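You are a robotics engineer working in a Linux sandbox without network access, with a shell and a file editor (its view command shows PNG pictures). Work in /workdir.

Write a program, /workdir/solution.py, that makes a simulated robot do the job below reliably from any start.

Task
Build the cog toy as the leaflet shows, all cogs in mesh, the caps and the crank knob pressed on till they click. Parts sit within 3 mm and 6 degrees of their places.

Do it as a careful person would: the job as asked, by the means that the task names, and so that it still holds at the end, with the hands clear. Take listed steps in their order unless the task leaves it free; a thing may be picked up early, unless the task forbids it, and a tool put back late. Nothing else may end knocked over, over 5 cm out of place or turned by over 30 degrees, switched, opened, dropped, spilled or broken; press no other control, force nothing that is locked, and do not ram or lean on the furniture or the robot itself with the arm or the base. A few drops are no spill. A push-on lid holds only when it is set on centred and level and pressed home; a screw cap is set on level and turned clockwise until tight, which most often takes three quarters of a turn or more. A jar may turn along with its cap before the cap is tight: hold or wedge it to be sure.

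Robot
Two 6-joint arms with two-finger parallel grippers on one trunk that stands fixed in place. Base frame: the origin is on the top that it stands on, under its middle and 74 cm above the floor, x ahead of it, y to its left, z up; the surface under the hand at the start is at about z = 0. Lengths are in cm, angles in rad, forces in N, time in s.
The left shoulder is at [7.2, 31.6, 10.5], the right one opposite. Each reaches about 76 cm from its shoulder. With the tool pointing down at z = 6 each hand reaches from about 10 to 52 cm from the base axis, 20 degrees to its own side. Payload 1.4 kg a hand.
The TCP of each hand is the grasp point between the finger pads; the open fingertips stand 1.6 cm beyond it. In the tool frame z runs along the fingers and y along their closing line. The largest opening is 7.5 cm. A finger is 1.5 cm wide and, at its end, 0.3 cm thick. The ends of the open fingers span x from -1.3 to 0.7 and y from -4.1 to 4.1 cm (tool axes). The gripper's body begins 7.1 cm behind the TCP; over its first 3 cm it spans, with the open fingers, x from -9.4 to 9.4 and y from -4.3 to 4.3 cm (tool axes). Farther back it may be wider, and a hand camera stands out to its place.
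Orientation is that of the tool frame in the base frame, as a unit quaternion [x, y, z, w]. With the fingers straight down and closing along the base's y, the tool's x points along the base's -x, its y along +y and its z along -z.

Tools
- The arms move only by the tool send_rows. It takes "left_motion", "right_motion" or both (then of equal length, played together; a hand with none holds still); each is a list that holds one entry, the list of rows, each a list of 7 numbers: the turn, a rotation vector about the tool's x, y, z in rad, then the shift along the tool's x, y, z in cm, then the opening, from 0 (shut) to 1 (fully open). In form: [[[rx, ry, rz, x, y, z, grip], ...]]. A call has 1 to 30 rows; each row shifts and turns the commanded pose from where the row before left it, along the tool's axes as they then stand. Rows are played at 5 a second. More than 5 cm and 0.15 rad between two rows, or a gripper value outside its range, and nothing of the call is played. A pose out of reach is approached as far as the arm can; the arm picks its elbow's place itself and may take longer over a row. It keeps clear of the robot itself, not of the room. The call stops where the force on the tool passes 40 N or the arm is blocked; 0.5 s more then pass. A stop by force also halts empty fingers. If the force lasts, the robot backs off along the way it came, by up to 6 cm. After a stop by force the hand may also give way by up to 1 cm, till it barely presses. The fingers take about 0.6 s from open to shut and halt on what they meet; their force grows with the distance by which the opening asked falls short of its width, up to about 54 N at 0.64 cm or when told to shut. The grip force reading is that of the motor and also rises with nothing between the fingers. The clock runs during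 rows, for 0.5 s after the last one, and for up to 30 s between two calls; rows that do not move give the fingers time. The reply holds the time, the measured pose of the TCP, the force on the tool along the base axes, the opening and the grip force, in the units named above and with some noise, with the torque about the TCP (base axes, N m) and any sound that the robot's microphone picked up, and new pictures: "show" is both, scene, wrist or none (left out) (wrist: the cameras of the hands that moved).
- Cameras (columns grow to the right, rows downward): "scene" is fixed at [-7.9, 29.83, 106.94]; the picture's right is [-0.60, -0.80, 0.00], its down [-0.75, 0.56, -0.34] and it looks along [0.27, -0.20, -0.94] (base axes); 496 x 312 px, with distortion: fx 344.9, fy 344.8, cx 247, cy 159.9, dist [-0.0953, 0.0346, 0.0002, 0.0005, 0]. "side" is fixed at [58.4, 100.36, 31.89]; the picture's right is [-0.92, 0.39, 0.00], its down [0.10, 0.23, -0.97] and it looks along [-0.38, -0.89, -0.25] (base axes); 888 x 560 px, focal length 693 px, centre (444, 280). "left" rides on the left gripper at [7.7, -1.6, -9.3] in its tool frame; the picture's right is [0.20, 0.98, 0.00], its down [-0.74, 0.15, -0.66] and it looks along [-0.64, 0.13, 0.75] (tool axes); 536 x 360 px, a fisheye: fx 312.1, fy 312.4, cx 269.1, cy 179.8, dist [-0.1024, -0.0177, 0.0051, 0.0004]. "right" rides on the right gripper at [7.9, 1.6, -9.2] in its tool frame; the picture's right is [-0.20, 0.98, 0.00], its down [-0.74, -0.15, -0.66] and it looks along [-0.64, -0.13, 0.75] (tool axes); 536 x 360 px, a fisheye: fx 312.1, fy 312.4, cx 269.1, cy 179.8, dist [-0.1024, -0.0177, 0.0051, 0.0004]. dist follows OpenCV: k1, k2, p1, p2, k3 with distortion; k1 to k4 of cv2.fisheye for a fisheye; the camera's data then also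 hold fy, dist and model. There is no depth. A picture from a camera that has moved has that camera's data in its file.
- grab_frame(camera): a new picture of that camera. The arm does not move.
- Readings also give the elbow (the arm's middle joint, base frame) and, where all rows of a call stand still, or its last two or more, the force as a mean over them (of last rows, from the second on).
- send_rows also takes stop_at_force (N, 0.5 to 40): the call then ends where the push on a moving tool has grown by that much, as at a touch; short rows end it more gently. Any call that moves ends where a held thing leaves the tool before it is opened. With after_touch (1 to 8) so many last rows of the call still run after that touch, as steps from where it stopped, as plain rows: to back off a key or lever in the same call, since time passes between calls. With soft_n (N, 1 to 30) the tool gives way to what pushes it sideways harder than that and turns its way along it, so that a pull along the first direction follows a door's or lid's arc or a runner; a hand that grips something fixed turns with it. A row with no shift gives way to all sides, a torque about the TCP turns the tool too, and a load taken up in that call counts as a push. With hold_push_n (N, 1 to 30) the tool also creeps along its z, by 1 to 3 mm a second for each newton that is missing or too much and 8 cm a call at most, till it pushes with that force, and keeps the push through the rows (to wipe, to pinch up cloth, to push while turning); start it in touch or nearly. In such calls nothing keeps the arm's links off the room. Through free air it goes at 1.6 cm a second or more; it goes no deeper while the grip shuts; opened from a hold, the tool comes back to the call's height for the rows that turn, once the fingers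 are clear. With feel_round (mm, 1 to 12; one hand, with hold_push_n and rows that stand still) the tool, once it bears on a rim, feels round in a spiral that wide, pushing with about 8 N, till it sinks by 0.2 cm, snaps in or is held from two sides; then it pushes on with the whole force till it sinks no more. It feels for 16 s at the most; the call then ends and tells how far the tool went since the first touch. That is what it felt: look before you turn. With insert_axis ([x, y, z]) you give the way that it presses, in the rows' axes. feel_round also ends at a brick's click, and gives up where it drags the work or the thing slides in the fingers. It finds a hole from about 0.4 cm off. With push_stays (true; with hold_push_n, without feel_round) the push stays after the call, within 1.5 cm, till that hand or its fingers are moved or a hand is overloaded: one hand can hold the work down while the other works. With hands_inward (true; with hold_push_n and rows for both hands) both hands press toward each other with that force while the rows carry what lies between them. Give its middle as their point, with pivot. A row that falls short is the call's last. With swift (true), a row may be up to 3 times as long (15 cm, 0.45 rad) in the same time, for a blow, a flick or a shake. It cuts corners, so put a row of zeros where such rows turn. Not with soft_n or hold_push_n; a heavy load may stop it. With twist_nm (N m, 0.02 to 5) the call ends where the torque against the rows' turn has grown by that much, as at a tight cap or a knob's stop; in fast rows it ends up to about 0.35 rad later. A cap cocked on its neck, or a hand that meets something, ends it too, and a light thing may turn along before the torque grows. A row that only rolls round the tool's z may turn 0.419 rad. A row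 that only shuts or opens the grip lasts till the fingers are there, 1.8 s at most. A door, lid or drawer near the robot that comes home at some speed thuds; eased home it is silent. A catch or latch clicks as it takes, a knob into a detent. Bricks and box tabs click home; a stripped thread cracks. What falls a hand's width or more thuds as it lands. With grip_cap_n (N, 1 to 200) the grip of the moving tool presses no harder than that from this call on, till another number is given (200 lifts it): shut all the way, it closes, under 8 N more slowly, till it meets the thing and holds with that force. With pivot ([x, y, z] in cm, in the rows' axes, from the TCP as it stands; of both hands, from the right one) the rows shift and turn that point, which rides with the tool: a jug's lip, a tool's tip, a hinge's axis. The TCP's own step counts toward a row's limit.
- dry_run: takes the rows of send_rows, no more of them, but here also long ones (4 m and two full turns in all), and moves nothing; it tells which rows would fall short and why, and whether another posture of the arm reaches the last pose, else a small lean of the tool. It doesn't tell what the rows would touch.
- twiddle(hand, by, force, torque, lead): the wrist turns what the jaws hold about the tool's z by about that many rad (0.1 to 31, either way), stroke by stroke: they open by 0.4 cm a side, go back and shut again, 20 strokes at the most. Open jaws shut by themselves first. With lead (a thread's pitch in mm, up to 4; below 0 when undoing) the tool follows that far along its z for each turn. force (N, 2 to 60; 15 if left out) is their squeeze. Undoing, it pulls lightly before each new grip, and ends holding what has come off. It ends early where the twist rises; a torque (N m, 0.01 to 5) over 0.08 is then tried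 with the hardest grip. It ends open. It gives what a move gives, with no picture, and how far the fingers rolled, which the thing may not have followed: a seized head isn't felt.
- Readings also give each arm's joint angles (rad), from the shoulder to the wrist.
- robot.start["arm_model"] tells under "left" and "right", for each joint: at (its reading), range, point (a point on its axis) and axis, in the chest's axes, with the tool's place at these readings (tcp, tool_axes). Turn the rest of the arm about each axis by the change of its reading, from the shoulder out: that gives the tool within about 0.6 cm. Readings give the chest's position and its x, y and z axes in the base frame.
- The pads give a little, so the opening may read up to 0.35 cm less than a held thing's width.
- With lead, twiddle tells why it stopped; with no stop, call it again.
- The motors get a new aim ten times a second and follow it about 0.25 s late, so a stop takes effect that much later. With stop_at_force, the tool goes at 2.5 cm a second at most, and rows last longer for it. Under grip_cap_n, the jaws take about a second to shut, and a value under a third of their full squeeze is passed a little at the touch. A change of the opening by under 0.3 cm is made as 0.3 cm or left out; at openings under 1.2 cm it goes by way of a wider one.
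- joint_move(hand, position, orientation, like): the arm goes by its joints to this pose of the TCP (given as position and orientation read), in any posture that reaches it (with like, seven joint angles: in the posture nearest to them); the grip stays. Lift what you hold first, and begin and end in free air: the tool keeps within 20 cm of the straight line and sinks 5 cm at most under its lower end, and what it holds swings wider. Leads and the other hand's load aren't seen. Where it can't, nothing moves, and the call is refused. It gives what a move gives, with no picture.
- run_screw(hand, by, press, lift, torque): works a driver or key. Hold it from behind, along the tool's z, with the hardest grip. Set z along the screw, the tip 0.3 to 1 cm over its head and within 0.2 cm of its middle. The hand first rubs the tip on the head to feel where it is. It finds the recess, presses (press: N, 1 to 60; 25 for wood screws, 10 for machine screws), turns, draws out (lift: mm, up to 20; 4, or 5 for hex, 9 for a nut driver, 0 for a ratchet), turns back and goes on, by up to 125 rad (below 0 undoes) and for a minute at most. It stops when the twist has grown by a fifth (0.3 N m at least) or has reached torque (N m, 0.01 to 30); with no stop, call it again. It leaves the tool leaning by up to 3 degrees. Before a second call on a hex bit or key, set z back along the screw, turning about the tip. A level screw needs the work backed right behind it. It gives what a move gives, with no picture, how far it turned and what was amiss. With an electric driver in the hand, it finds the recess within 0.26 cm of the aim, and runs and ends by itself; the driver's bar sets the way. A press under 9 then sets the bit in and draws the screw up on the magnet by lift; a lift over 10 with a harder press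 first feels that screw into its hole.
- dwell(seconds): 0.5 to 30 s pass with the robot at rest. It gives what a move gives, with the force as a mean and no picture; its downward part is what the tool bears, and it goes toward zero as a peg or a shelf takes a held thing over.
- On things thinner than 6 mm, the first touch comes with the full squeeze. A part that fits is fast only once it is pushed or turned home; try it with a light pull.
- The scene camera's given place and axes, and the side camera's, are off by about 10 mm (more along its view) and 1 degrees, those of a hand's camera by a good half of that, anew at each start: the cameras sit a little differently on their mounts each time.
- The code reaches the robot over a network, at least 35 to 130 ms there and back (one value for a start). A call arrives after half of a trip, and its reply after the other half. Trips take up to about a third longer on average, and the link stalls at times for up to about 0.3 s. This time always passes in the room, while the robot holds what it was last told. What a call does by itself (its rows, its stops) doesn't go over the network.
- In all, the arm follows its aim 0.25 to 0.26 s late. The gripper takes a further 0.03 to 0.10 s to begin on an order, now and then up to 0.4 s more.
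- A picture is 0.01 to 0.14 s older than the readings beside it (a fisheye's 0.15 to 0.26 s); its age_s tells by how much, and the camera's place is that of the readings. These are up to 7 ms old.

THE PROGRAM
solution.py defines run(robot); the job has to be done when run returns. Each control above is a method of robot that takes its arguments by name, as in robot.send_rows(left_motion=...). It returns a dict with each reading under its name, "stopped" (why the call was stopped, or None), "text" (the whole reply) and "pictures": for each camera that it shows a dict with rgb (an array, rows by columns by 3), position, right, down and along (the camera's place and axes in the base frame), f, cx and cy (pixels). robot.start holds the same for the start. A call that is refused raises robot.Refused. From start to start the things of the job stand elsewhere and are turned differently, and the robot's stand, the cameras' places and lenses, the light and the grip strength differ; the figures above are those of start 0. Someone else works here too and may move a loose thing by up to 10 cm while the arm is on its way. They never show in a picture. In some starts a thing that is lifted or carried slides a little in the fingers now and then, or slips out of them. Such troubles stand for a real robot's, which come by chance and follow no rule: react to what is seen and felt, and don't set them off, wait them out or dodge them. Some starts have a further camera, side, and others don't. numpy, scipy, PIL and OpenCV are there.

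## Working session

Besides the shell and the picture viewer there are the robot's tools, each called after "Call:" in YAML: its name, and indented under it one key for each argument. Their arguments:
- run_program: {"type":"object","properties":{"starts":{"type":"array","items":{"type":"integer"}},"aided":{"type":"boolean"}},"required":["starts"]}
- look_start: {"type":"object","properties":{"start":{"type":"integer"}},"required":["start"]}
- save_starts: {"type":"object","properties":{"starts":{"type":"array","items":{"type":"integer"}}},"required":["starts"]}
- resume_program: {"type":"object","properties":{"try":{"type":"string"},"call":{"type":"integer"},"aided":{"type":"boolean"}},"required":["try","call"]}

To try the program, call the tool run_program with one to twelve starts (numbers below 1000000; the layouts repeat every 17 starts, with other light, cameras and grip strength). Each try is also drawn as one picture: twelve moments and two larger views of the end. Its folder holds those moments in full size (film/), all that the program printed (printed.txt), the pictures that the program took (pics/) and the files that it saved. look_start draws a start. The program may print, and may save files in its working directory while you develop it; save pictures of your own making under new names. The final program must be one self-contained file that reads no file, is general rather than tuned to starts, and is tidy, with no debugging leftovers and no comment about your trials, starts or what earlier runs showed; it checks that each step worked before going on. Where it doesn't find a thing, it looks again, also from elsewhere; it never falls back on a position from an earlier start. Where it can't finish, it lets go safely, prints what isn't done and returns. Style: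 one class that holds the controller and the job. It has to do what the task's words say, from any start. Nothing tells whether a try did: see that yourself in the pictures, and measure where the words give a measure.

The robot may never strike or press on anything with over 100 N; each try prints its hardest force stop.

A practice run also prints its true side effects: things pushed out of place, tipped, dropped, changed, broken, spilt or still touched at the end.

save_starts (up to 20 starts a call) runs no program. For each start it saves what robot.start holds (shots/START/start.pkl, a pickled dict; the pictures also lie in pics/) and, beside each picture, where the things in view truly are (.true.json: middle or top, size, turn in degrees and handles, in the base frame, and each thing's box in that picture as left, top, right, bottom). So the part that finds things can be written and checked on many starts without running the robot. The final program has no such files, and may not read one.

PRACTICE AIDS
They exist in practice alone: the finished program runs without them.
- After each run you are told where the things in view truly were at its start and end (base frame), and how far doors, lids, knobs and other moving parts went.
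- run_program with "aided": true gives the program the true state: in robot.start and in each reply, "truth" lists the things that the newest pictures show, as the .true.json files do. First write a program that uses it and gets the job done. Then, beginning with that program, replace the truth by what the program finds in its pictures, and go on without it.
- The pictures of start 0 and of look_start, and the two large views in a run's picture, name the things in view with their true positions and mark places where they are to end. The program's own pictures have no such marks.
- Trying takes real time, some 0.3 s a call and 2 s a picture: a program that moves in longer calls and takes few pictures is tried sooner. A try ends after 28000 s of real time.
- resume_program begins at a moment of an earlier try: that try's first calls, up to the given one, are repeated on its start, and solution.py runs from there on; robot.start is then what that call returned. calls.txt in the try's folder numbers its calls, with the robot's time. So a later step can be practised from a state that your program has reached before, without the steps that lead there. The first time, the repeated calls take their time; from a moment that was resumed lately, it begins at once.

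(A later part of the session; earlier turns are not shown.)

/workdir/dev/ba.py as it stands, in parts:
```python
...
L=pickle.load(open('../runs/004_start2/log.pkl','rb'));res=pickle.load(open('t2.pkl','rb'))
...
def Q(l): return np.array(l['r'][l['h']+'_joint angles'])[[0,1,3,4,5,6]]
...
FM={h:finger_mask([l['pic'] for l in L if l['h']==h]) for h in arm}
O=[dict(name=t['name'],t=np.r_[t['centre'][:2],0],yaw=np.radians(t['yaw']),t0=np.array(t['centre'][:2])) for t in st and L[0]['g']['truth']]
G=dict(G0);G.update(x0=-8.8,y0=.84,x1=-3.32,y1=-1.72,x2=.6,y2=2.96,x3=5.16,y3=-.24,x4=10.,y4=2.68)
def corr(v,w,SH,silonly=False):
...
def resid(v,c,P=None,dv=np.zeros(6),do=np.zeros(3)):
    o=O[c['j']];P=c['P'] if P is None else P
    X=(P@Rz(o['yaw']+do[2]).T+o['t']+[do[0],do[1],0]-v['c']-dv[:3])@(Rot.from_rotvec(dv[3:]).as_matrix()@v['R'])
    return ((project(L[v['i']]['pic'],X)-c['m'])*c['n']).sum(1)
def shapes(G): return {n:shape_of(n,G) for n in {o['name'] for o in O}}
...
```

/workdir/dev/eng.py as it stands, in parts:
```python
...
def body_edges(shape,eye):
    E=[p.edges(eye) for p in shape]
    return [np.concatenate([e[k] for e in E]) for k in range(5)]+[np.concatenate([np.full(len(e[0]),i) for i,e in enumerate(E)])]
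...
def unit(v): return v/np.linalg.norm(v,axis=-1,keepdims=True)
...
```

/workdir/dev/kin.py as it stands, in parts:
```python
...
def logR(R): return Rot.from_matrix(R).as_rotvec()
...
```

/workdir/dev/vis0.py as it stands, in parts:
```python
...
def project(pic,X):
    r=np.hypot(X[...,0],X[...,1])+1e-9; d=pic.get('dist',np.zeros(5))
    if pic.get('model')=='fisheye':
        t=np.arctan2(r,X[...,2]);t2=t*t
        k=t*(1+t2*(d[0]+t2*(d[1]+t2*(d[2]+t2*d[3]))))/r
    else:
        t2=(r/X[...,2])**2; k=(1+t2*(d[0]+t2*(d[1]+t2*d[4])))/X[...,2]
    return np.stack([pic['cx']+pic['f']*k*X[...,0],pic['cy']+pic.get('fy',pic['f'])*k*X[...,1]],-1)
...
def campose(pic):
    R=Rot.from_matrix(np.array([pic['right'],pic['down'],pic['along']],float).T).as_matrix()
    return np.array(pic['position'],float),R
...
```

View /workdir/v/a.png

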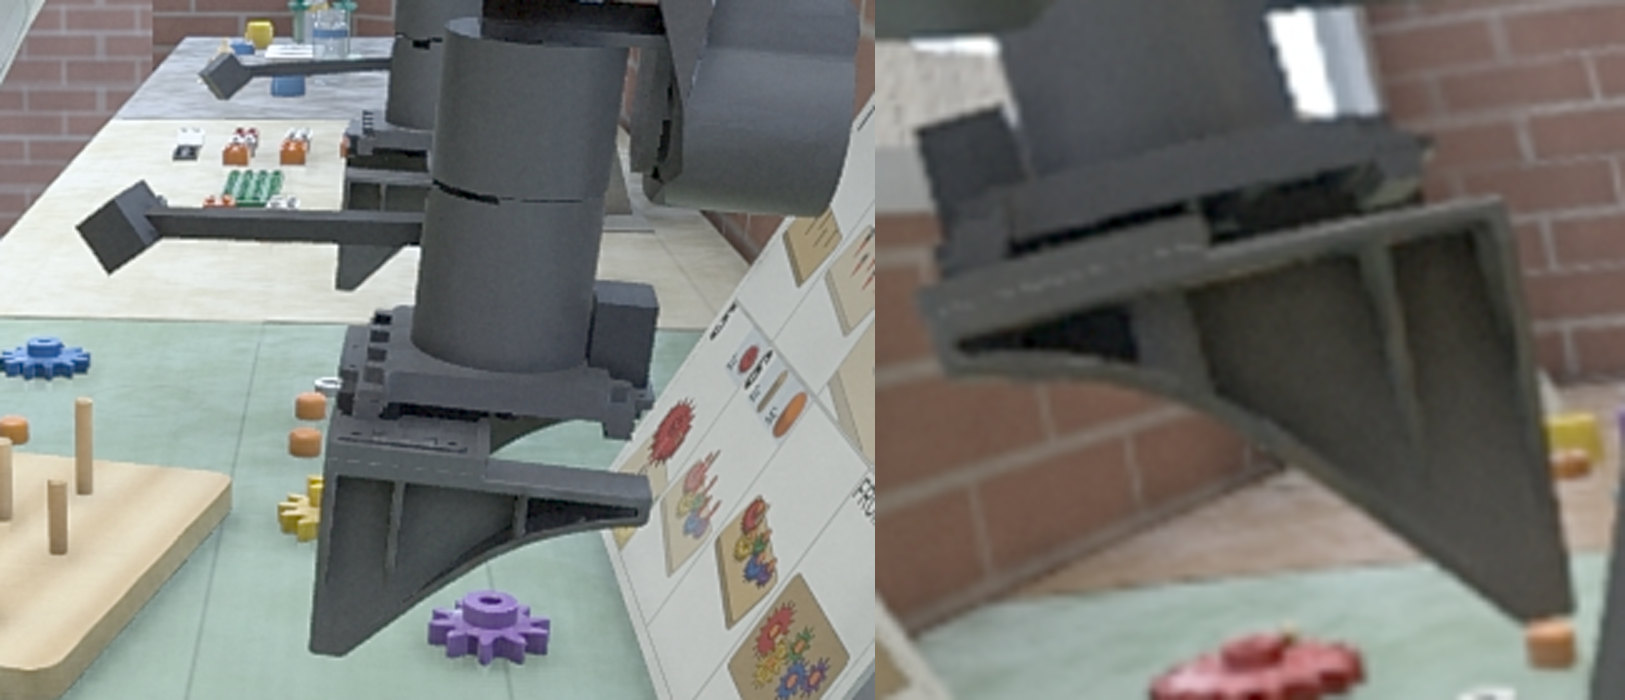

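```bash
cd /workdir/dev
cat > ba3.py <<'EOF'
import ba
from ba import *
V0,O0,G1=pickle.load(open('ba.pkl','rb'));G.update(G1);O[:]=O0
L0=len(L);L+=pickle.load(open('../runs/005_start2/log.pkl','rb'))
def grav(a,q):
    p,R,P,A=a.fk(q,True)
    com=[(P[1]+P[2])/2,(P[2]+P[3])/2,P[4],p-9*R[:,2]];m=[1.3,1.0,.6,.9];first=[1,2,3,5]
    return np.array([sum(mm*9.81*np.cross(c-P[j],[0,0,-1.])@A[j]/100 for c,mm,f in zip(com,m,first) if f>=j) for j in range(6)])
KX={'left':np.r_[np.radians([0.74,-0.54,-1.66,3.,3.21,0.29]),-0.38,0.16,0.91,np.radians([0.47,0.09,-0.02,0.,0.06,0.34,0.68,0.72,-0.13]),1.2,-.13,-.05],
 'right':np.r_[np.radians([-1.66,0.89,-2.78,1.83,-2.35,1.09]),0.55,0.33,-0.48,np.radians([0.18,0.01,0,0,-0.01,0.74,0.58,0.82,-0.49]),.77,-.1,.51]}
def pred(l,x):
    a=arm[l['h']];q=Q(l);p0,R0=a.fk(q);p1,R1=a.fk(q+x[:6]+x[12:18]*grav(a,q));c,R=campose(l['pic'])
    return p1+R1@(R0.T@(c-p0)+x[6:9])+x[18:],R1@R0.T@R@Rot.from_rotvec(x[9:12]).as_matrix()
SH=shapes(G)
def coarse(v):
    l=L[v['i']];pic=l['pic'];img=cv2.GaussianBlur(pic['rgb'].astype(np.float32),(0,0),2)
    gx=cv2.Sobel(img,-1,1,0)/8;gy=cv2.Sobel(img,-1,0,1)/8;XX=[];TT=[]
    for o in O:
        Ro=Rz(o['yaw']);eye=(v['c']-o['t'])@Ro
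        if np.linalg.norm(eye)>42:continue
        P,T,Ou,Kp,S,ID=body_edges(SH[o['name']],eye);idx=np.flatnonzero(Kp&S)[::2]
        XX.append(P[idx]@Ro.T+o['t']);TT.append(T[idx]@Ro.T)
    if not XX:return 0
    X=np.vstack(XX);T=np.vstack(TT);u=project(pic,(X-v['c'])@v['R']);ui=u.astype(int).clip(0,[535,359])
    ok=(ui==u.astype(int)).all(1)&~FM[l['h']][ui[:,1],ui[:,0]]&(((X-v['c'])@v['R'])[:,2]>3);X=X[ok];T=T[ok];u=u[ok]
    if len(X)<30:return 0
    t=unit(project(pic,(X+.02*T-v['c'])@v['R'])-u);best=(0,0,0)
    for dx in np.arange(-1.5,1.5,.1):
        for dy in np.arange(-1.5,1.5,.1):
            ui=project(pic,(X-v['c']-[dx,dy,0])@v['R']).round().astype(int).clip(0,[535,359])
            best=max(best,(np.minimum(np.linalg.norm(gx[ui[:,1],ui[:,0]]*t[:,1:]-gy[ui[:,1],ui[:,0]]*t[:,:1],axis=1),10).mean(),dx,dy))
    v['c']=v['c']+[best[1],best[2],0];return best[0]
def refine(v):
    c0,R0=v['c'],v['R']
    for w in (8,6,4,3,2,2,1.5):
        C=corr(v,w,SH,w>3)
        if not C:return None
        r=np.concatenate([resid(v,c) for c in C]);J=np.array([(np.concatenate([resid(v,c,dv=e*1e-4) for c in C])-r)/1e-4 for e in np.eye(6)]).T
        W=np.concatenate([c['w'] for c in C])/(1+(r/max(.35,w/4))**2)/.5**2;H=J.T@(J*W[:,None]);D=np.diag([1/.6**2]*3+[1/.02**2]*3)
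        x=np.linalg.solve(H+D,-J.T@(W*r)-D@np.r_[v['c']-c0,logR(v['R']@R0.T)])
        v['c']=v['c']+x[:3];v['R']=Rot.from_rotvec(x[3:]).as_matrix()@v['R']
    v['H']=H;return np.median(np.abs(r)),len(r),len(C)
if __name__=='__main__':
  out=[]
  for v in V0: refine(v);out.append(v)
  for i,l in enumerate(L):
    if l['tag']!='wide':continue
    c,R=pred(l,KX[l['h']]);v=dict(i=i,c=c,R=R);s=coarse(v)
    if s<3:continue
    e=refine(v)
    if e and e[0]<.27 and e[2]>=3 and e[1]>150: out.append(v)
  print(len(out));pickle.dump(out,open('ba3.pkl','wb'))
EOF
time python3 ba3.py
cat > k2.py <<'EOF'
from ba3 import *
V=pickle.load(open('ba3.pkl','rb'))
def fkx(a,q,dP):
    R=np.eye(3);t=np.zeros(3)
    for i in range(6):
        t=t+R@dP[i]
        Qm=rot(a.ax[i],q[i]-a.at[i]);t=t+R@(a.pt[i]-Qm@a.pt[i]);R=R@Qm
    return R@a.tcp+t,R@a.R
names=dict(off=(6,.05),mt=(3,.5),mr=(3,.01),sag=(6,.02),bl=(6,.01),base=(3,1.),brot=(2,.02),link=(15,.3),gain=(6,.02))
def predict(d,X):
    a=arm[L[d['i']]['h']];q=d['q'];dP=np.vstack([np.zeros(3),X['link'].reshape(5,3)])
    p1,R1=fkx(a,q+X['off']+X['sag']*d['g']+X['bl']*d['sg']+X['gain']*(q-a.at),dP)
    B=Rot.from_rotvec([*X['brot'],0]).as_matrix();p1=a.pt[0]+B@(p1-a.pt[0]);R1=B@R1
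    return p1+R1@(d['cm']+X['mt'])+X['base'],R1@d['Rm']@Rot.from_rotvec(X['mr']).as_matrix()
for d in V:
    l=L[d['i']];a=arm[l['h']];q=d['q']=Q(l);d['g']=grav(a,q);d['sg']=np.clip((q-Q(L[d['i']-1]))/.01,-1,1);p0,R0=a.fk(q);c,R=campose(l['pic']);d['cm']=R0.T@(c-p0);d['Rm']=R0.T@R
    C=np.linalg.inv(d['H']/6+1e-3*np.eye(6))+np.diag([.05**2]*3+[.0015**2]*3);d['W']=np.linalg.cholesky(np.linalg.inv(C)).T
if __name__=='__main__':
 for h in arm:
  D=[d for d in V if L[d['i']]['h']==h];print(h,len(D))
  for use in ('','base','link','gain','base brot','base link','base link gain brot'):
    use=['off','mt','mr','sag','bl']+use.split();sig=np.concatenate([[names[k][1]]*names[k][0] for k in use])
    def un(x):
        X={k:np.zeros(n) for k,(n,s) in names.items()};j=0
        for k in use: n=names[k][0];X[k]=x[j:j+n]*names[k][1];j+=n
        return X
    def r(x):
        X=un(x);o=[]
        for d in D:
            c,R=predict(d,X);o+=list(d['W']@np.r_[c-d['c'],logR(R@d['R'].T)])
        return np.r_[o,x]
    s=least_squares(r,np.zeros(len(sig)),loss='soft_l1',max_nfev=25);X=un(s.x)
    print(use[5:],'cost %.0f'%s.cost,' '.join(f"{k} {np.degrees(X[k]) if k in('off','mr','sag','bl','brot') else X[k]*(100 if k=='gain' else 1)}" for k in use))
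EOF
time python3 k2.py
```

```text
left [-1.01  1.85 -0.6   1.58  3.26 -1.32] [-0.15 -0.08  0.27] [0.44 0.09 0.21] 0.5474751195357659
right [-2.75  1.56  0.39  2.12 -2.33  0.27] [ 0.39  0.33 -0.83] [-0.06  0.1   0.03] 0.3088789621440976
102
left [-1.01  1.85 -0.6   1.58  3.26 -1.32] [-0.15 -0.08  0.27] [0.44 0.09 0.21] 0.5474751195357659
right [-2.75  1.56  0.39  2.12 -2.33  0.27] [ 0.39  0.33 -0.83] [-0.06  0.1   0.03] 0.3088789621440976
left 55
[] cost 773 off [-0.23  0.7  -7.44  1.65  2.85 -0.97] mt [-0.29  0.38  0.83] mr [2.6  0.64 0.16] sag [ 0.    0.03  1.11  0.22  6.7  -0.73] bl [-0.19 -0.07  0.01 -0.01  0.03 -0.03]
['base'] cost 241 off [ 1.18 -1.29 -1.29  2.88  2.95  0.68] mt [-0.37  0.21  0.65] mr [0.68 0.28 0.06] sag [-0.    0.12  0.3   0.38  1.66 -0.56] bl [-0.18 -0.07  0.01 -0.04 -0.04 -0.04] base [ 1.5  -0.07 -0.32]
['link'] cost 686 off [-0.4  -1.85 -3.06  4.35  2.94 -0.91] mt [-0.21  0.17  0.51] mr [ 0.85  0.22 -0.  ] sag [ 0.    0.14  0.39  0.61  2.34 -0.89] bl [-0.18 -0.07  0.02 -0.03  0.01 -0.04] link [ 1.43  0.06 -0.79 -0.12  0.06 -0.52 -0.26  0.06  0.11  0.12  0.06  0.13  0.11 -0.08 -0.14]
['gain'] cost 721 off [-0.21  1.49 -6.91 -0.07  2.92 -1.1 ] mt [-0.13  0.31  0.15] mr [3.28 0.63 0.17] sag [-0.   -0.09  1.3   0.55  8.65 -2.54] bl [-0.19 -0.02  0.07 -0.04 -0.01 -0.  ] gain [-0.3  -0.27 -1.91  2.22 15.24 -0.41]
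['base', 'brot'] cost 79 off [ 0.9   0.19 -0.38  2.48  2.35  0.47] mt [-0.36  0.25  0.76] mr [0.72 0.31 0.12] sag [-0.    0.06  0.15  0.69  1.86 -0.04] bl [-0.18 -0.04  0.01 -0.02 -0.03 -0.04] base [ 1.52 -0.01 -0.1 ] brot [-0.4  -1.06]
['base', 'link'] cost 221 off [ 0.7  -1.49  0.07  2.95  3.13  0.24] mt [-0.38  0.3   0.42] mr [ 0.4   0.07 -0.1 ] sag [ 0.    0.13  0.1   0.65  0.91 -0.66] bl [-0.16 -0.07  0.01 -0.02 -0.02 -0.04] base [ 1.51  0.   -0.24] link [ 0.4  -0.   -0.02 -0.   -0.    0.07 -0.22  0.    0.04  0.01 -0.   -0.22  0.01 -0.43 -0.12]
['base', 'link', 'gain', 'brot'] cost 65 off [ 0.62 -0.69  1.32  2.33  2.46  0.34] mt [-0.36  0.28  0.43] mr [0.48 0.21 0.06] sag [ 0.    0.14 -0.07  0.83  1.3  -0.13] bl [-0.18 -0.04  0.01 -0.03 -0.03 -0.04] base [ 1.58 -0.02 -0.16] link [ 0.05 -0.02 -0.02  0.02 -0.02  0.18  0.07 -0.02  0.02 -0.01 -0.02 -0.2  -0.01 -0.09 -0.13] gain [ 0.27 -1.21 -0.41  0.18 -0.37 -0.05] brot [-0.37 -0.98]
right 47
[] cost 646 off [ -2.2    1.02 -11.22   3.88  -2.51   0.36] mt [ 0.28  0.05 -0.08] mr [ 0.62 -0.28  0.08] sag [ 0.    0.02  1.84 -0.21  2.15  0.05] bl [-0.15  0.05  0.03  0.11  0.07 -0.04]
['base'] cost 308 off [-1.12  0.28 -3.73  2.41 -2.64  1.69] mt [ 0.64  0.41 -0.58] mr [ 0.26 -0.22 -0.21] sag [-0.    0.04  0.81  0.05  1.24  0.14] bl [-0.16  0.08  0.03  0.02 -0.02 -0.04] base [ 1.24 -0.23  0.11]
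['link'] cost 601 off [ -1.62  -1.03 -11.93   4.51  -2.49   1.01] mt [ 0.52  0.21 -0.49] mr [ 0.4  -0.22  0.04] sag [ 0.    0.12  2.21 -1.12  1.54  0.02] bl [-0.15  0.05  0.09  0.05  0.02 -0.05] link [-0.06 -0.12 -0.81 -0.07 -0.12 -0.43 -0.34 -0.12  0.12  0.67 -0.12  0.14  0.66 -0.03  0.13]
['gain'] cost 575 off [-1.37  4.06 -8.28  2.17 -2.51  0.46] mt [ 0.42  0.03 -0.81] mr [ 0.81 -0.29  0.07] sag [-0.   -0.37  1.64  0.35  2.92  1.02] bl [-0.13  0.12  0.1   0.03  0.09 -0.04] gain [-1.4   2.56 -2.35  1.74  1.71  0.29]
['base', 'brot'] cost 151 off [-1.38  0.69 -0.07  2.5  -3.4   1.52] mt [ 0.56  0.29 -0.66] mr [ 0.32 -0.05 -0.07] sag [ 0.    0.07  0.08  0.52  1.04 -0.35] bl [-0.16 -0.05 -0.01 -0.02 -0.01 -0.04] base [ 1.34 -0.28 -0.06] brot [-0.13 -1.18]
['base', 'link'] cost 297 off [-1.37 -0.34 -3.51  2.28 -2.52  1.41] mt [ 0.62  0.33 -0.47] mr [ 0.11 -0.09 -0.08] sag [-0.    0.07  0.93 -0.12  0.82  0.18] bl [-0.16  0.06  0.03  0.02 -0.01 -0.04] base [ 1.24 -0.24  0.06] link [ 0.08  0.04  0.01 -0.    0.04 -0.11 -0.33  0.03  0.09  0.24  0.04  0.07  0.24  0.11  0.13]
['base', 'link', 'gain', 'brot'] cost 146 off [-1.43  0.8  -0.31  2.34 -3.42  1.46] mt [ 0.57  0.27 -0.43] mr [ 0.21 -0.05 -0.06] sag [-0.    0.02  0.25  0.54  0.91 -0.02] bl [-0.15 -0.05 -0.01 -0.03 -0.   -0.04] base [ 1.34 -0.29  0.06] link [-0.09  0.01  0.   -0.02  0.01 -0.11  0.09  0.01  0.06  0.09  0.01  0.11  0.09  0.02  0.13] gain [0.02 1.01 0.19 0.43 0.72 0.08] brot [-0.15 -1.16]
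real	0m17.835s
user	0m17.632s
sys	0m0.273s

real	0m57.019s
user	1m12.482s
sys	0m0.128s
```

Call:
save_starts:
  starts: [17,18,19,20,21,22,23,24,25,26,27,28,29,30,31,32,33]

```text
shots/17: start.pkl, pics/000_scene.true.json, pics/000_right.true.json, pics/000_left.true.json, pics/000_side.true.json
shots/18: start.pkl, pics/000_scene.true.json, pics/000_right.true.json, pics/000_left.true.json, pics/000_side.true.json
shots/19: start.pkl, pics/000_scene.true.json, pics/000_right.true.json, pics/000_left.true.json, pics/000_side.true.json
shots/20: start.pkl, pics/000_scene.true.json, pics/000_right.true.json, pics/000_left.true.json, pics/000_side.true.json
shots/21: start.pkl, pics/000_scene.true.json, pics/000_right.true.json, pics/000_left.true.json, pics/000_side.true.json
shots/22: start.pkl, pics/000_scene.true.json, pics/000_right.true.json, pics/000_left.true.json, pics/000_side.true.json
shots/23: start.pkl, pics/000_scene.true.json, pics/000_right.true.json, pics/000_left.true.json, pics/000_side.true.json
shots/24: start.pkl, pics/000_scene.true.json, pics/000_right.true.json, pics/000_left.true.json, pics/000_side.true.json
shots/25: start.pkl, pics/000_scene.true.json, pics/000_right.true.json, pics/000_left.true.json, pics/000_side.true.json
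shots/26: start.pkl, pics/000_scene.true.json, pics/000_right.true.json, pics/000_left.true.json, pics/000_side.true.json
shots/27: start.pkl, pics/000_scene.true.json, pics/000_right.true.json, pics/000_left.true.json, pics/000_side.true.json
shots/28: start.pkl, pics/000_scene.true.json, pics/000_right.true.json, pics/000_left.true.json, pics/000_side.true.json
shots/29: start.pkl, pics/000_scene.true.json, pics/000_right.true.json, pics/000_left.true.json, pics/000_side.true.json
shots/30: start.pkl, pics/000_scene.true.json, pics/000_right.true.json, pics/000_left.true.json, pics/000_side.true.json
shots/31: start.pkl, pics/000_scene.true.json, pics/000_right.true.json, pics/000_left.true.json, pics/000_side.true.json
shots/32: start.pkl, pics/000_scene.true.json, pics/000_right.true.json, pics/000_left.true.json, pics/000_side.true.json
shots/33: start.pkl, pics/000_scene.true.json, pics/000_right.true.json, pics/000_left.true.json, pics/000_side.true.json
```

```bash
cd /workdir; ls; ls dev runs v | head -100; wc -l dev/*.py
```

```text
dev
pics
runs
shots
solution.py
start0
v
dev:
__pycache__
ba.pkl
ba.py
ba2.py
ba3.pkl
ba3.py
base.py
eng.py
k1.py
k2.py
kin.py
t1.py
t2.pkl
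t2.py
t3.py
vis0.py

runs:
002_start2
003_start2
004_start2
005_start2

v:
a.png
scene_0.png
scene_12.png
scene_6.png
side.png
   84 dev/ba.py
   30 dev/ba2.py
   52 dev/ba3.py
   40 dev/base.py
   97 dev/eng.py
   28 dev/k1.py
   33 dev/k2.py
   37 dev/kin.py
   14 dev/t1.py
   49 dev/t2.py
   17 dev/t3.py
   37 dev/vis0.py
  518 total
```

```bash
cd /workdir; cat dev/kin.py dev/base.py dev/vis0.py dev/eng.py
```

```text
import numpy as np
from scipy.spatial.transform import Rotation as Rot
DOWN=np.array([[-1,0,0],[0,1,0],[0,0,-1.]])
def rot(axis,a):
    x,y,z=axis; K=np.array([[0,-z,y],[z,0,-x],[-y,x,0]])
    return np.eye(3)+np.sin(a)*K+(1-np.cos(a))*K@K
def Rx(a): return rot((1,0,0),a)
def Ry(a): return rot((0,1,0),a)
def Rz(a): return rot((0,0,1),a)
def logR(R): return Rot.from_matrix(R).as_rotvec()
class Arm:
    def __init__(s,start,h):
        m=start['arm_model'][h]; c=np.array(start['chest position'],float)
        s.idx=[i for i,a in enumerate(m['axis']) if np.linalg.norm(a)>0.5]
        s.at=np.array(m['at'])[s.idx]; s.rng=np.array(m['range'])[s.idx]
        s.pt=np.array(m['point'])[s.idx]+c
        ax=np.array(m['axis'])[s.idx]; s.ax=ax/np.linalg.norm(ax,axis=1)[:,None]
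        s.tcp=np.array(m['tcp'])+c; s.R=Rot.from_matrix(np.array(m['tool_axes']).T).as_matrix()
    def fk(s,q,full=False):
        R=np.eye(3);t=np.zeros(3);P=[];A=[]
        for i in range(6):
            P.append(R@s.pt[i]+t);A.append(R@s.ax[i])
            Q=rot(s.ax[i],q[i]-s.at[i])
            t=t+R@(s.pt[i]-Q@s.pt[i]);R=R@Q
        if full: return R@s.tcp+t,R@s.R,np.array(P),np.array(A)
        return R@s.tcp+t,R@s.R
    def ik(s,p,R,q0,it=40):
        q=np.array(q0,float)
        for k in range(it):
            pp,RR,P,A=s.fk(q,True)
            e=np.r_[(p-pp)/20,logR(R@RR.T)]
            if np.linalg.norm(e)<1e-5: break
            J=np.vstack([np.cross(A,pp-P).T/20,A.T])
            d=np.linalg.solve(J.T@J+1e-4*np.eye(6),J.T@e)
            q=q+d*min(1,0.4/np.abs(d).max())
        return q,np.linalg.norm(e)<1e-3
    def margin(s,q): return np.minimum(q-s.rng[:,0],s.rng[:,1]-q)
import sys; sys.path.insert(0,'/workdir/dev')
import numpy as np, pickle
from kin import *
np.set_printoptions(precision=2,suppress=True,linewidth=200)
def pose(r,h):
    return np.array(r[h+'_position'],float), Rot.from_quat(r[h+'_orientation']).as_matrix()
def rows_to(p0,R0,p1,R1,grip,step=3.0,astep=0.12):
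    rv=logR(R0.T@R1)
    n=max(1,int(np.ceil(max(np.linalg.norm(p1-p0)/step,np.linalg.norm(rv)/astep))))
    rows=[];R=R0
    for i in range(n):
        d=R.T@(p1-p0)/n
        rows.append([*map(float,rv/n),*map(float,d),grip])
        R=R@Rot.from_rotvec(rv/n).as_matrix()
    return rows
class B:
    def __init__(s,robot):
        s.robot=robot;s.r=robot.start;s.arm={h:Arm(robot.start,h) for h in('left','right')} if 'arm_model' in robot.start else None
        s.g={'left':1.,'right':1.};s.log=[]
    def ori(s,h,p,tilt=0,roll=0):
        b=s.arm[h].pt[0]; az=np.arctan2(p[1]-b[1],p[0]-b[0])
        return Rz(az)@Ry(-np.radians(tilt))@Rz(np.radians(roll))@DOWN
    def q(s,h): return np.array(s.r[h+'_joint angles'])[[0,1,3,4,5,6]]
    def rows(s,h,rows,**k):
        s.r=s.robot.send_rows(**{h+'_motion':[rows]},**k); return s.r
    def go(s,h,p1,R1,g=None,still=0,step=3.0,**k):
        if g is not None: s.g[h]=g
        p1=np.array(p1,float);p,R=pose(s.r,h)
        q,ok=s.arm[h].ik(p1,R1,s.q(h))
        if not ok or s.arm[h].margin(q).min()<0: print('unreachable',p1,q);return None
        rows=rows_to(p,R,p1,R1,s.g[h],step)+[[0,0,0,0,0,0,s.g[h]]]*still
        s.rows(h,rows,**k)
        p,R=pose(s.r,h)
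        print('cmd',p1,'err',p-p1,'dr',np.degrees(logR(R@R1.T)),s.r[h+'_force'],s.r['time'],s.r['stopped'],[l for l in s.r['text'].split('\n') if 'reach' in l])
        return s.r
    def snap(s,h,tag=None):
        r=s.robot.grab_frame(camera=h)
        s.log.append(dict(tag=tag,h=h,pic=r['pictures'][h],r={k:v for k,v in s.r.items() if k!='pictures'},g={k:v for k,v in r.items() if k!='pictures'}))
        return r
    def save(s): pickle.dump(s.log,open('log.pkl','wb'))
import numpy as np, cv2
from kin import *
def project(pic,X):
    r=np.hypot(X[...,0],X[...,1])+1e-9; d=pic.get('dist',np.zeros(5))
    if pic.get('model')=='fisheye':
        t=np.arctan2(r,X[...,2]);t2=t*t
        k=t*(1+t2*(d[0]+t2*(d[1]+t2*(d[2]+t2*d[3]))))/r
    else:
        t2=(r/X[...,2])**2; k=(1+t2*(d[0]+t2*(d[1]+t2*d[4])))/X[...,2]
    return np.stack([pic['cx']+pic['f']*k*X[...,0],pic['cy']+pic.get('fy',pic['f'])*k*X[...,1]],-1)
def rays(pic,uv):
    uv=np.asarray(uv,float);x=(uv[...,0]-pic['cx'])/pic['f'];y=(uv[...,1]-pic['cy'])/pic.get('fy',pic['f'])
    r=np.hypot(x,y)+1e-9;d=pic.get('dist',np.zeros(5));t=r.copy()
    fish=pic.get('model')=='fisheye'
    for _ in range(12):
        t2=t*t
        t=r/(1+t2*(d[0]+t2*(d[1]+t2*(d[2]+t2*d[3])))) if fish else r/(1+t2*(d[0]+t2*(d[1]+t2*d[4])))
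        if fish: t=np.minimum(t,1.3)
    if not fish:t=np.arctan(t)
    return np.stack([np.sin(t)*x/r,np.sin(t)*y/r,np.cos(t)],-1)
def campose(pic):
    R=Rot.from_matrix(np.array([pic['right'],pic['down'],pic['along']],float).T).as_matrix()
    return np.array(pic['position'],float),R
def samp(img,uv):
    uv=uv.astype(np.float32);sh=uv.shape[:-1];uv=uv.reshape(-1,sh[-1],2)
    o=cv2.remap(img,uv[...,0],uv[...,1],cv2.INTER_CUBIC,borderMode=cv2.BORDER_REPLICATE)
    return o.reshape(*sh,-1)
def rrect(L,W,r,step=0.4):
    P=[];T=[]
    cs=[(L/2-r,W/2-r),(-L/2+r,W/2-r),(-L/2+r,-W/2+r),(L/2-r,-W/2+r)]
    for i,c in enumerate(cs):
        for a in i*np.pi/2+(np.arange(6)+.5)/6*np.pi/2:
            P.append(np.array(c)+r*np.array([np.cos(a),np.sin(a)]));T.append([-np.sin(a),np.cos(a)])
        a=(i+1)*np.pi/2;n=np.array([np.cos(a),np.sin(a)]);c2=np.array(cs[(i+1)%4]);m=50 if i%2==0 else 26
        for f in (np.arange(m)+.5)/m:
            P.append(np.array(c)*(1-f)+c2*f+r*n);T.append([-n[1],n[0]])
    return np.array(P),np.array(T)
from vis0 import *
def circle(r,n=32):
    a=np.arange(n)*2*np.pi/n
    return r/np.cos(np.pi/n)*np.c_[np.cos(a),np.sin(a)]
def slab(L,W,r):
    out=[]
    for i,(sx,sy) in enumerate(((1,1),(-1,1),(-1,-1),(1,-1))):
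        a=(i+np.linspace(0,1,6))*np.pi/2
        out.append(np.c_[sx*(L/2-r)+r*np.cos(a),sy*(W/2-r)+r*np.sin(a)])
    res=[]
    for i in range(4):
        n=50 if i%2==0 else 26
        res+= [out[i],np.linspace(out[i][-1],out[(i+1)%4][0],n+1)[1:-1]]
    return np.vstack(res)
def gear(z,prof=((-0.62,0.30),(0,0.27),(0.39,0.11)),phase=0):
    half=[(z/4+dr,w) for dr,w in prof]
    half=[(np.sqrt(r*r-w*w) if i==0 else r,w) for i,(r,w) in enumerate(half)]
    tooth=np.array([(r,-w) for r,w in half]+half[::-1])
    return np.vstack([tooth@Rz(phase+2*np.pi*k/z)[:2,:2].T for k in range(z)])
class Prism:
    def __init__(s,outline,z0,z1,at=(0,0),fillet=0,bore=False,tag=None,levels=3):
        s.at=np.array(at,float);s.z0=z0;s.z1=z1;s.f=fillet;s.bore=bore;s.tag=tag;s.levels=levels
        s.V=outline;nx=np.roll(outline,-1,0);s.M=(outline+nx)/2
        t=nx-outline;s.T=t/np.linalg.norm(t,axis=1)[:,None];s.N=np.c_[s.T[:,1],-s.T[:,0]]
        d=np.vstack([outline,s.M]);s.ang=np.arctan2(d[:,1],d[:,0]);s.rad=np.hypot(*d.T)
        o=np.argsort(s.ang);s.ang=s.ang[o];s.rad=s.rad[o];s.rmax=s.rad.max()
    def edges(s,eye):
        """points, tangents, outward directions, usable, is silhouette"""
        e=eye-np.r_[s.at,0];n=len(s.M)
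        front=((e[:2]-s.M)*s.N).sum(1)>0
        T=np.c_[s.T,np.zeros(n)];N=np.c_[s.N,np.zeros(n)];up=np.array([0,0,1.])
        P=[];TT=[];O=[];K=[];S=[]
        for z,sg in ((s.z1,1),(s.z0,-1)):
            face=sg*(e[2]-z)>0;p=np.c_[s.M,np.full(n,z)];keep=front|face;sil=front!=face
            if s.bore: keep=np.full(n,face);sil=np.zeros(n,bool)
            elif s.f and sg>0:
                p=p-s.f*(N+up);m=np.cross(T,p-e);m/=np.linalg.norm(m,axis=1)[:,None]
                p=p+s.f*m*np.sign((m*(N+up)).sum(1))[:,None];keep=sil
            P.append(p);TT.append(T);O.append(N+sg*up);K.append(keep);S.append(sil)
        turn=(front!=np.roll(front,1))&(not s.bore);NV=N+np.roll(N,1,0)
        for z in s.z0+(np.arange(s.levels)+.5)/max(s.levels,1)*(s.z1-s.f-s.z0):
            P.append(np.c_[s.V,np.full(n,z)]);TT.append(np.tile(up,(n,1)));O.append(NV);K.append(turn);S.append(turn)
        return np.vstack(P)+np.r_[s.at,0],np.vstack(TT),np.vstack(O),np.concatenate(K),np.concatenate(S)
    def hit(s,eye,D):
        out=np.full(len(D),np.inf)
        if s.bore: return out
        e=eye-np.r_[s.at,0]
        dz=np.where(np.abs(D[:,2])<1e-9,1e-9,D[:,2]);ta=(s.z0-e[2])/dz;tb=(s.z1-0.4*s.f-e[2])/dz
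        a=(D[:,:2]**2).sum(1)+1e-12;b=D[:,:2]@e[:2];disc=b*b-a*(e[:2]@e[:2]-s.rmax**2);q=np.sqrt(np.maximum(disc,0))
        t0=np.maximum(np.maximum(np.minimum(ta,tb),(-b-q)/a),0);t1=np.minimum(np.maximum(ta,tb),(-b+q)/a)
        i=np.flatnonzero((disc>0)&(t1>t0))
        if len(i):
            t=t0[i,None]+(t1-t0)[i,None]*np.linspace(0.02,0.98,12)
            x=e[0]+t*D[i,0,None];y=e[1]+t*D[i,1,None]
            ins=np.hypot(x,y)<np.interp(np.arctan2(y,x),s.ang,s.rad,period=2*np.pi)-0.02
            out[i]=np.where(ins,t,np.inf).min(1)
        return out
def body_edges(shape,eye):
    E=[p.edges(eye) for p in shape]
    return [np.concatenate([e[k] for e in E]) for k in range(5)]+[np.concatenate([np.full(len(e[0]),i) for i,e in enumerate(E)])]
def body_hit(shape,eye,D):
    return np.min([p.hit(eye,D) for p in shape],0)
def unit(v): return v/np.linalg.norm(v,axis=-1,keepdims=True)
def find_edges(img,u,n,w):
    s=np.arange(-w-1.5,w+1.6,.5);t=np.c_[-n[:,1],n[:,0]]
    pr=sum(samp(img,(u+t*k)[:,None]+n[:,None]*s[None,:,None]) for k in (-.7,0,.7))/3
    g=np.linalg.norm(pr[:,3:]+pr[:,2:-1]-pr[:,1:-2]-pr[:,:-3],axis=2)/2;sm=(s[1:-2]+s[2:-1])/2
    peak=(g[:,1:-1]>=g[:,2:])&(g[:,1:-1]>=g[:,:-2])
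    sc=np.where(peak,g[:,1:-1]*np.exp(-.5*(sm[1:-1]/w)**2),0)
    k=sc.argmax(1)+1;i=np.arange(len(k));a,b,c=g[i,k-1],g[i,k],g[i,k+1]
    off=sm[k]+.25*((a-c)/(a-2*b+c-1e-9)).clip(-2,2)
    return off,np.where(sc.max(1)>0,b,0),pr
def finger_mask(pics):
    m=np.median([p['rgb'] for p in pics],0).astype(np.float32)
    dark=np.array([(p['rgb'].max(2)<110)&(p['rgb'].max(2).astype(int)-p['rgb'].min(2)<22) for p in pics]).mean(0)>0.6
    return cv2.dilate(dark.astype(np.uint8),np.ones((9,9)))>0
G0=dict(H=1.8,rc=1.5,ra=.5,ch=.15,chz=.15,hub=1.3,hole=.55,th=1.2,
  g0=-.62,w0=.3,g1=0.,w1=.27,g2=.39,w2=.11,pinr=.4,pind=2.9,pinh=1.0,capr=1.05,capf=.25,caph=1.5,spr=1.0,spi=.55,yph=0.,ygap=1.5,
  x0=-9.,y0=0.,h0=7.5,x1=-4.,y1=-2.,h1=6.5,x2=0.,y2=2.,h2=6.,x3=4.,y3=0.,h3=6.,x4=9.,y4=2.,h4=6.)
def shape_of(name,G):
    prof=((G['g0'],G['w0']),(G['g1'],G['w1']),(G['g2'],G['w2']))
    if name=='cog board':
        out=[Prism(slab(29.6,16,G['rc']),0,G['H'],levels=1)]
        for i in range(5):
            at=(G[f'x{i}'],G[f'y{i}']);h=G[f'h{i}']
            out+=[Prism(circle(G['ra'],16),G['H'],h-G['chz'],at,levels=8),Prism(circle(G['ra']-G['ch'],12),h-0.01,h,at,bore=True)]
        return out
    if name=='axle cap': return [Prism(circle(G['capr']),0,G['caph'],fillet=G['capf'])]
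    if 'spacer' in name:
        h=.9 if 'short' in name else 2.4
        return [Prism(circle(G['spr']),0,h),Prism(circle(G['spi'],20),0,h,bore=True)]
    z=dict(red=16,yellow=14,blue=12,green=10,purple=10)[name.split()[0]]
    out=[Prism(gear(z,prof),0,G['th'],levels=2)]
    if z==14: out+=[Prism(gear(8,prof,G['yph']),G['ygap'],2.7,levels=2),Prism(circle(G['hole'],20),0,2.7,bore=True)]
    else: out+=[Prism(circle(G['hub']),G['th'],2.2,levels=2),Prism(circle(G['hole'],20),0,2.2,bore=True)]
    if z==16: out.append(Prism(circle(G['pinr'],12),G['th'],G['th']+G['pinh'],(G['pind'],0),fillet=.1))
    return out
```

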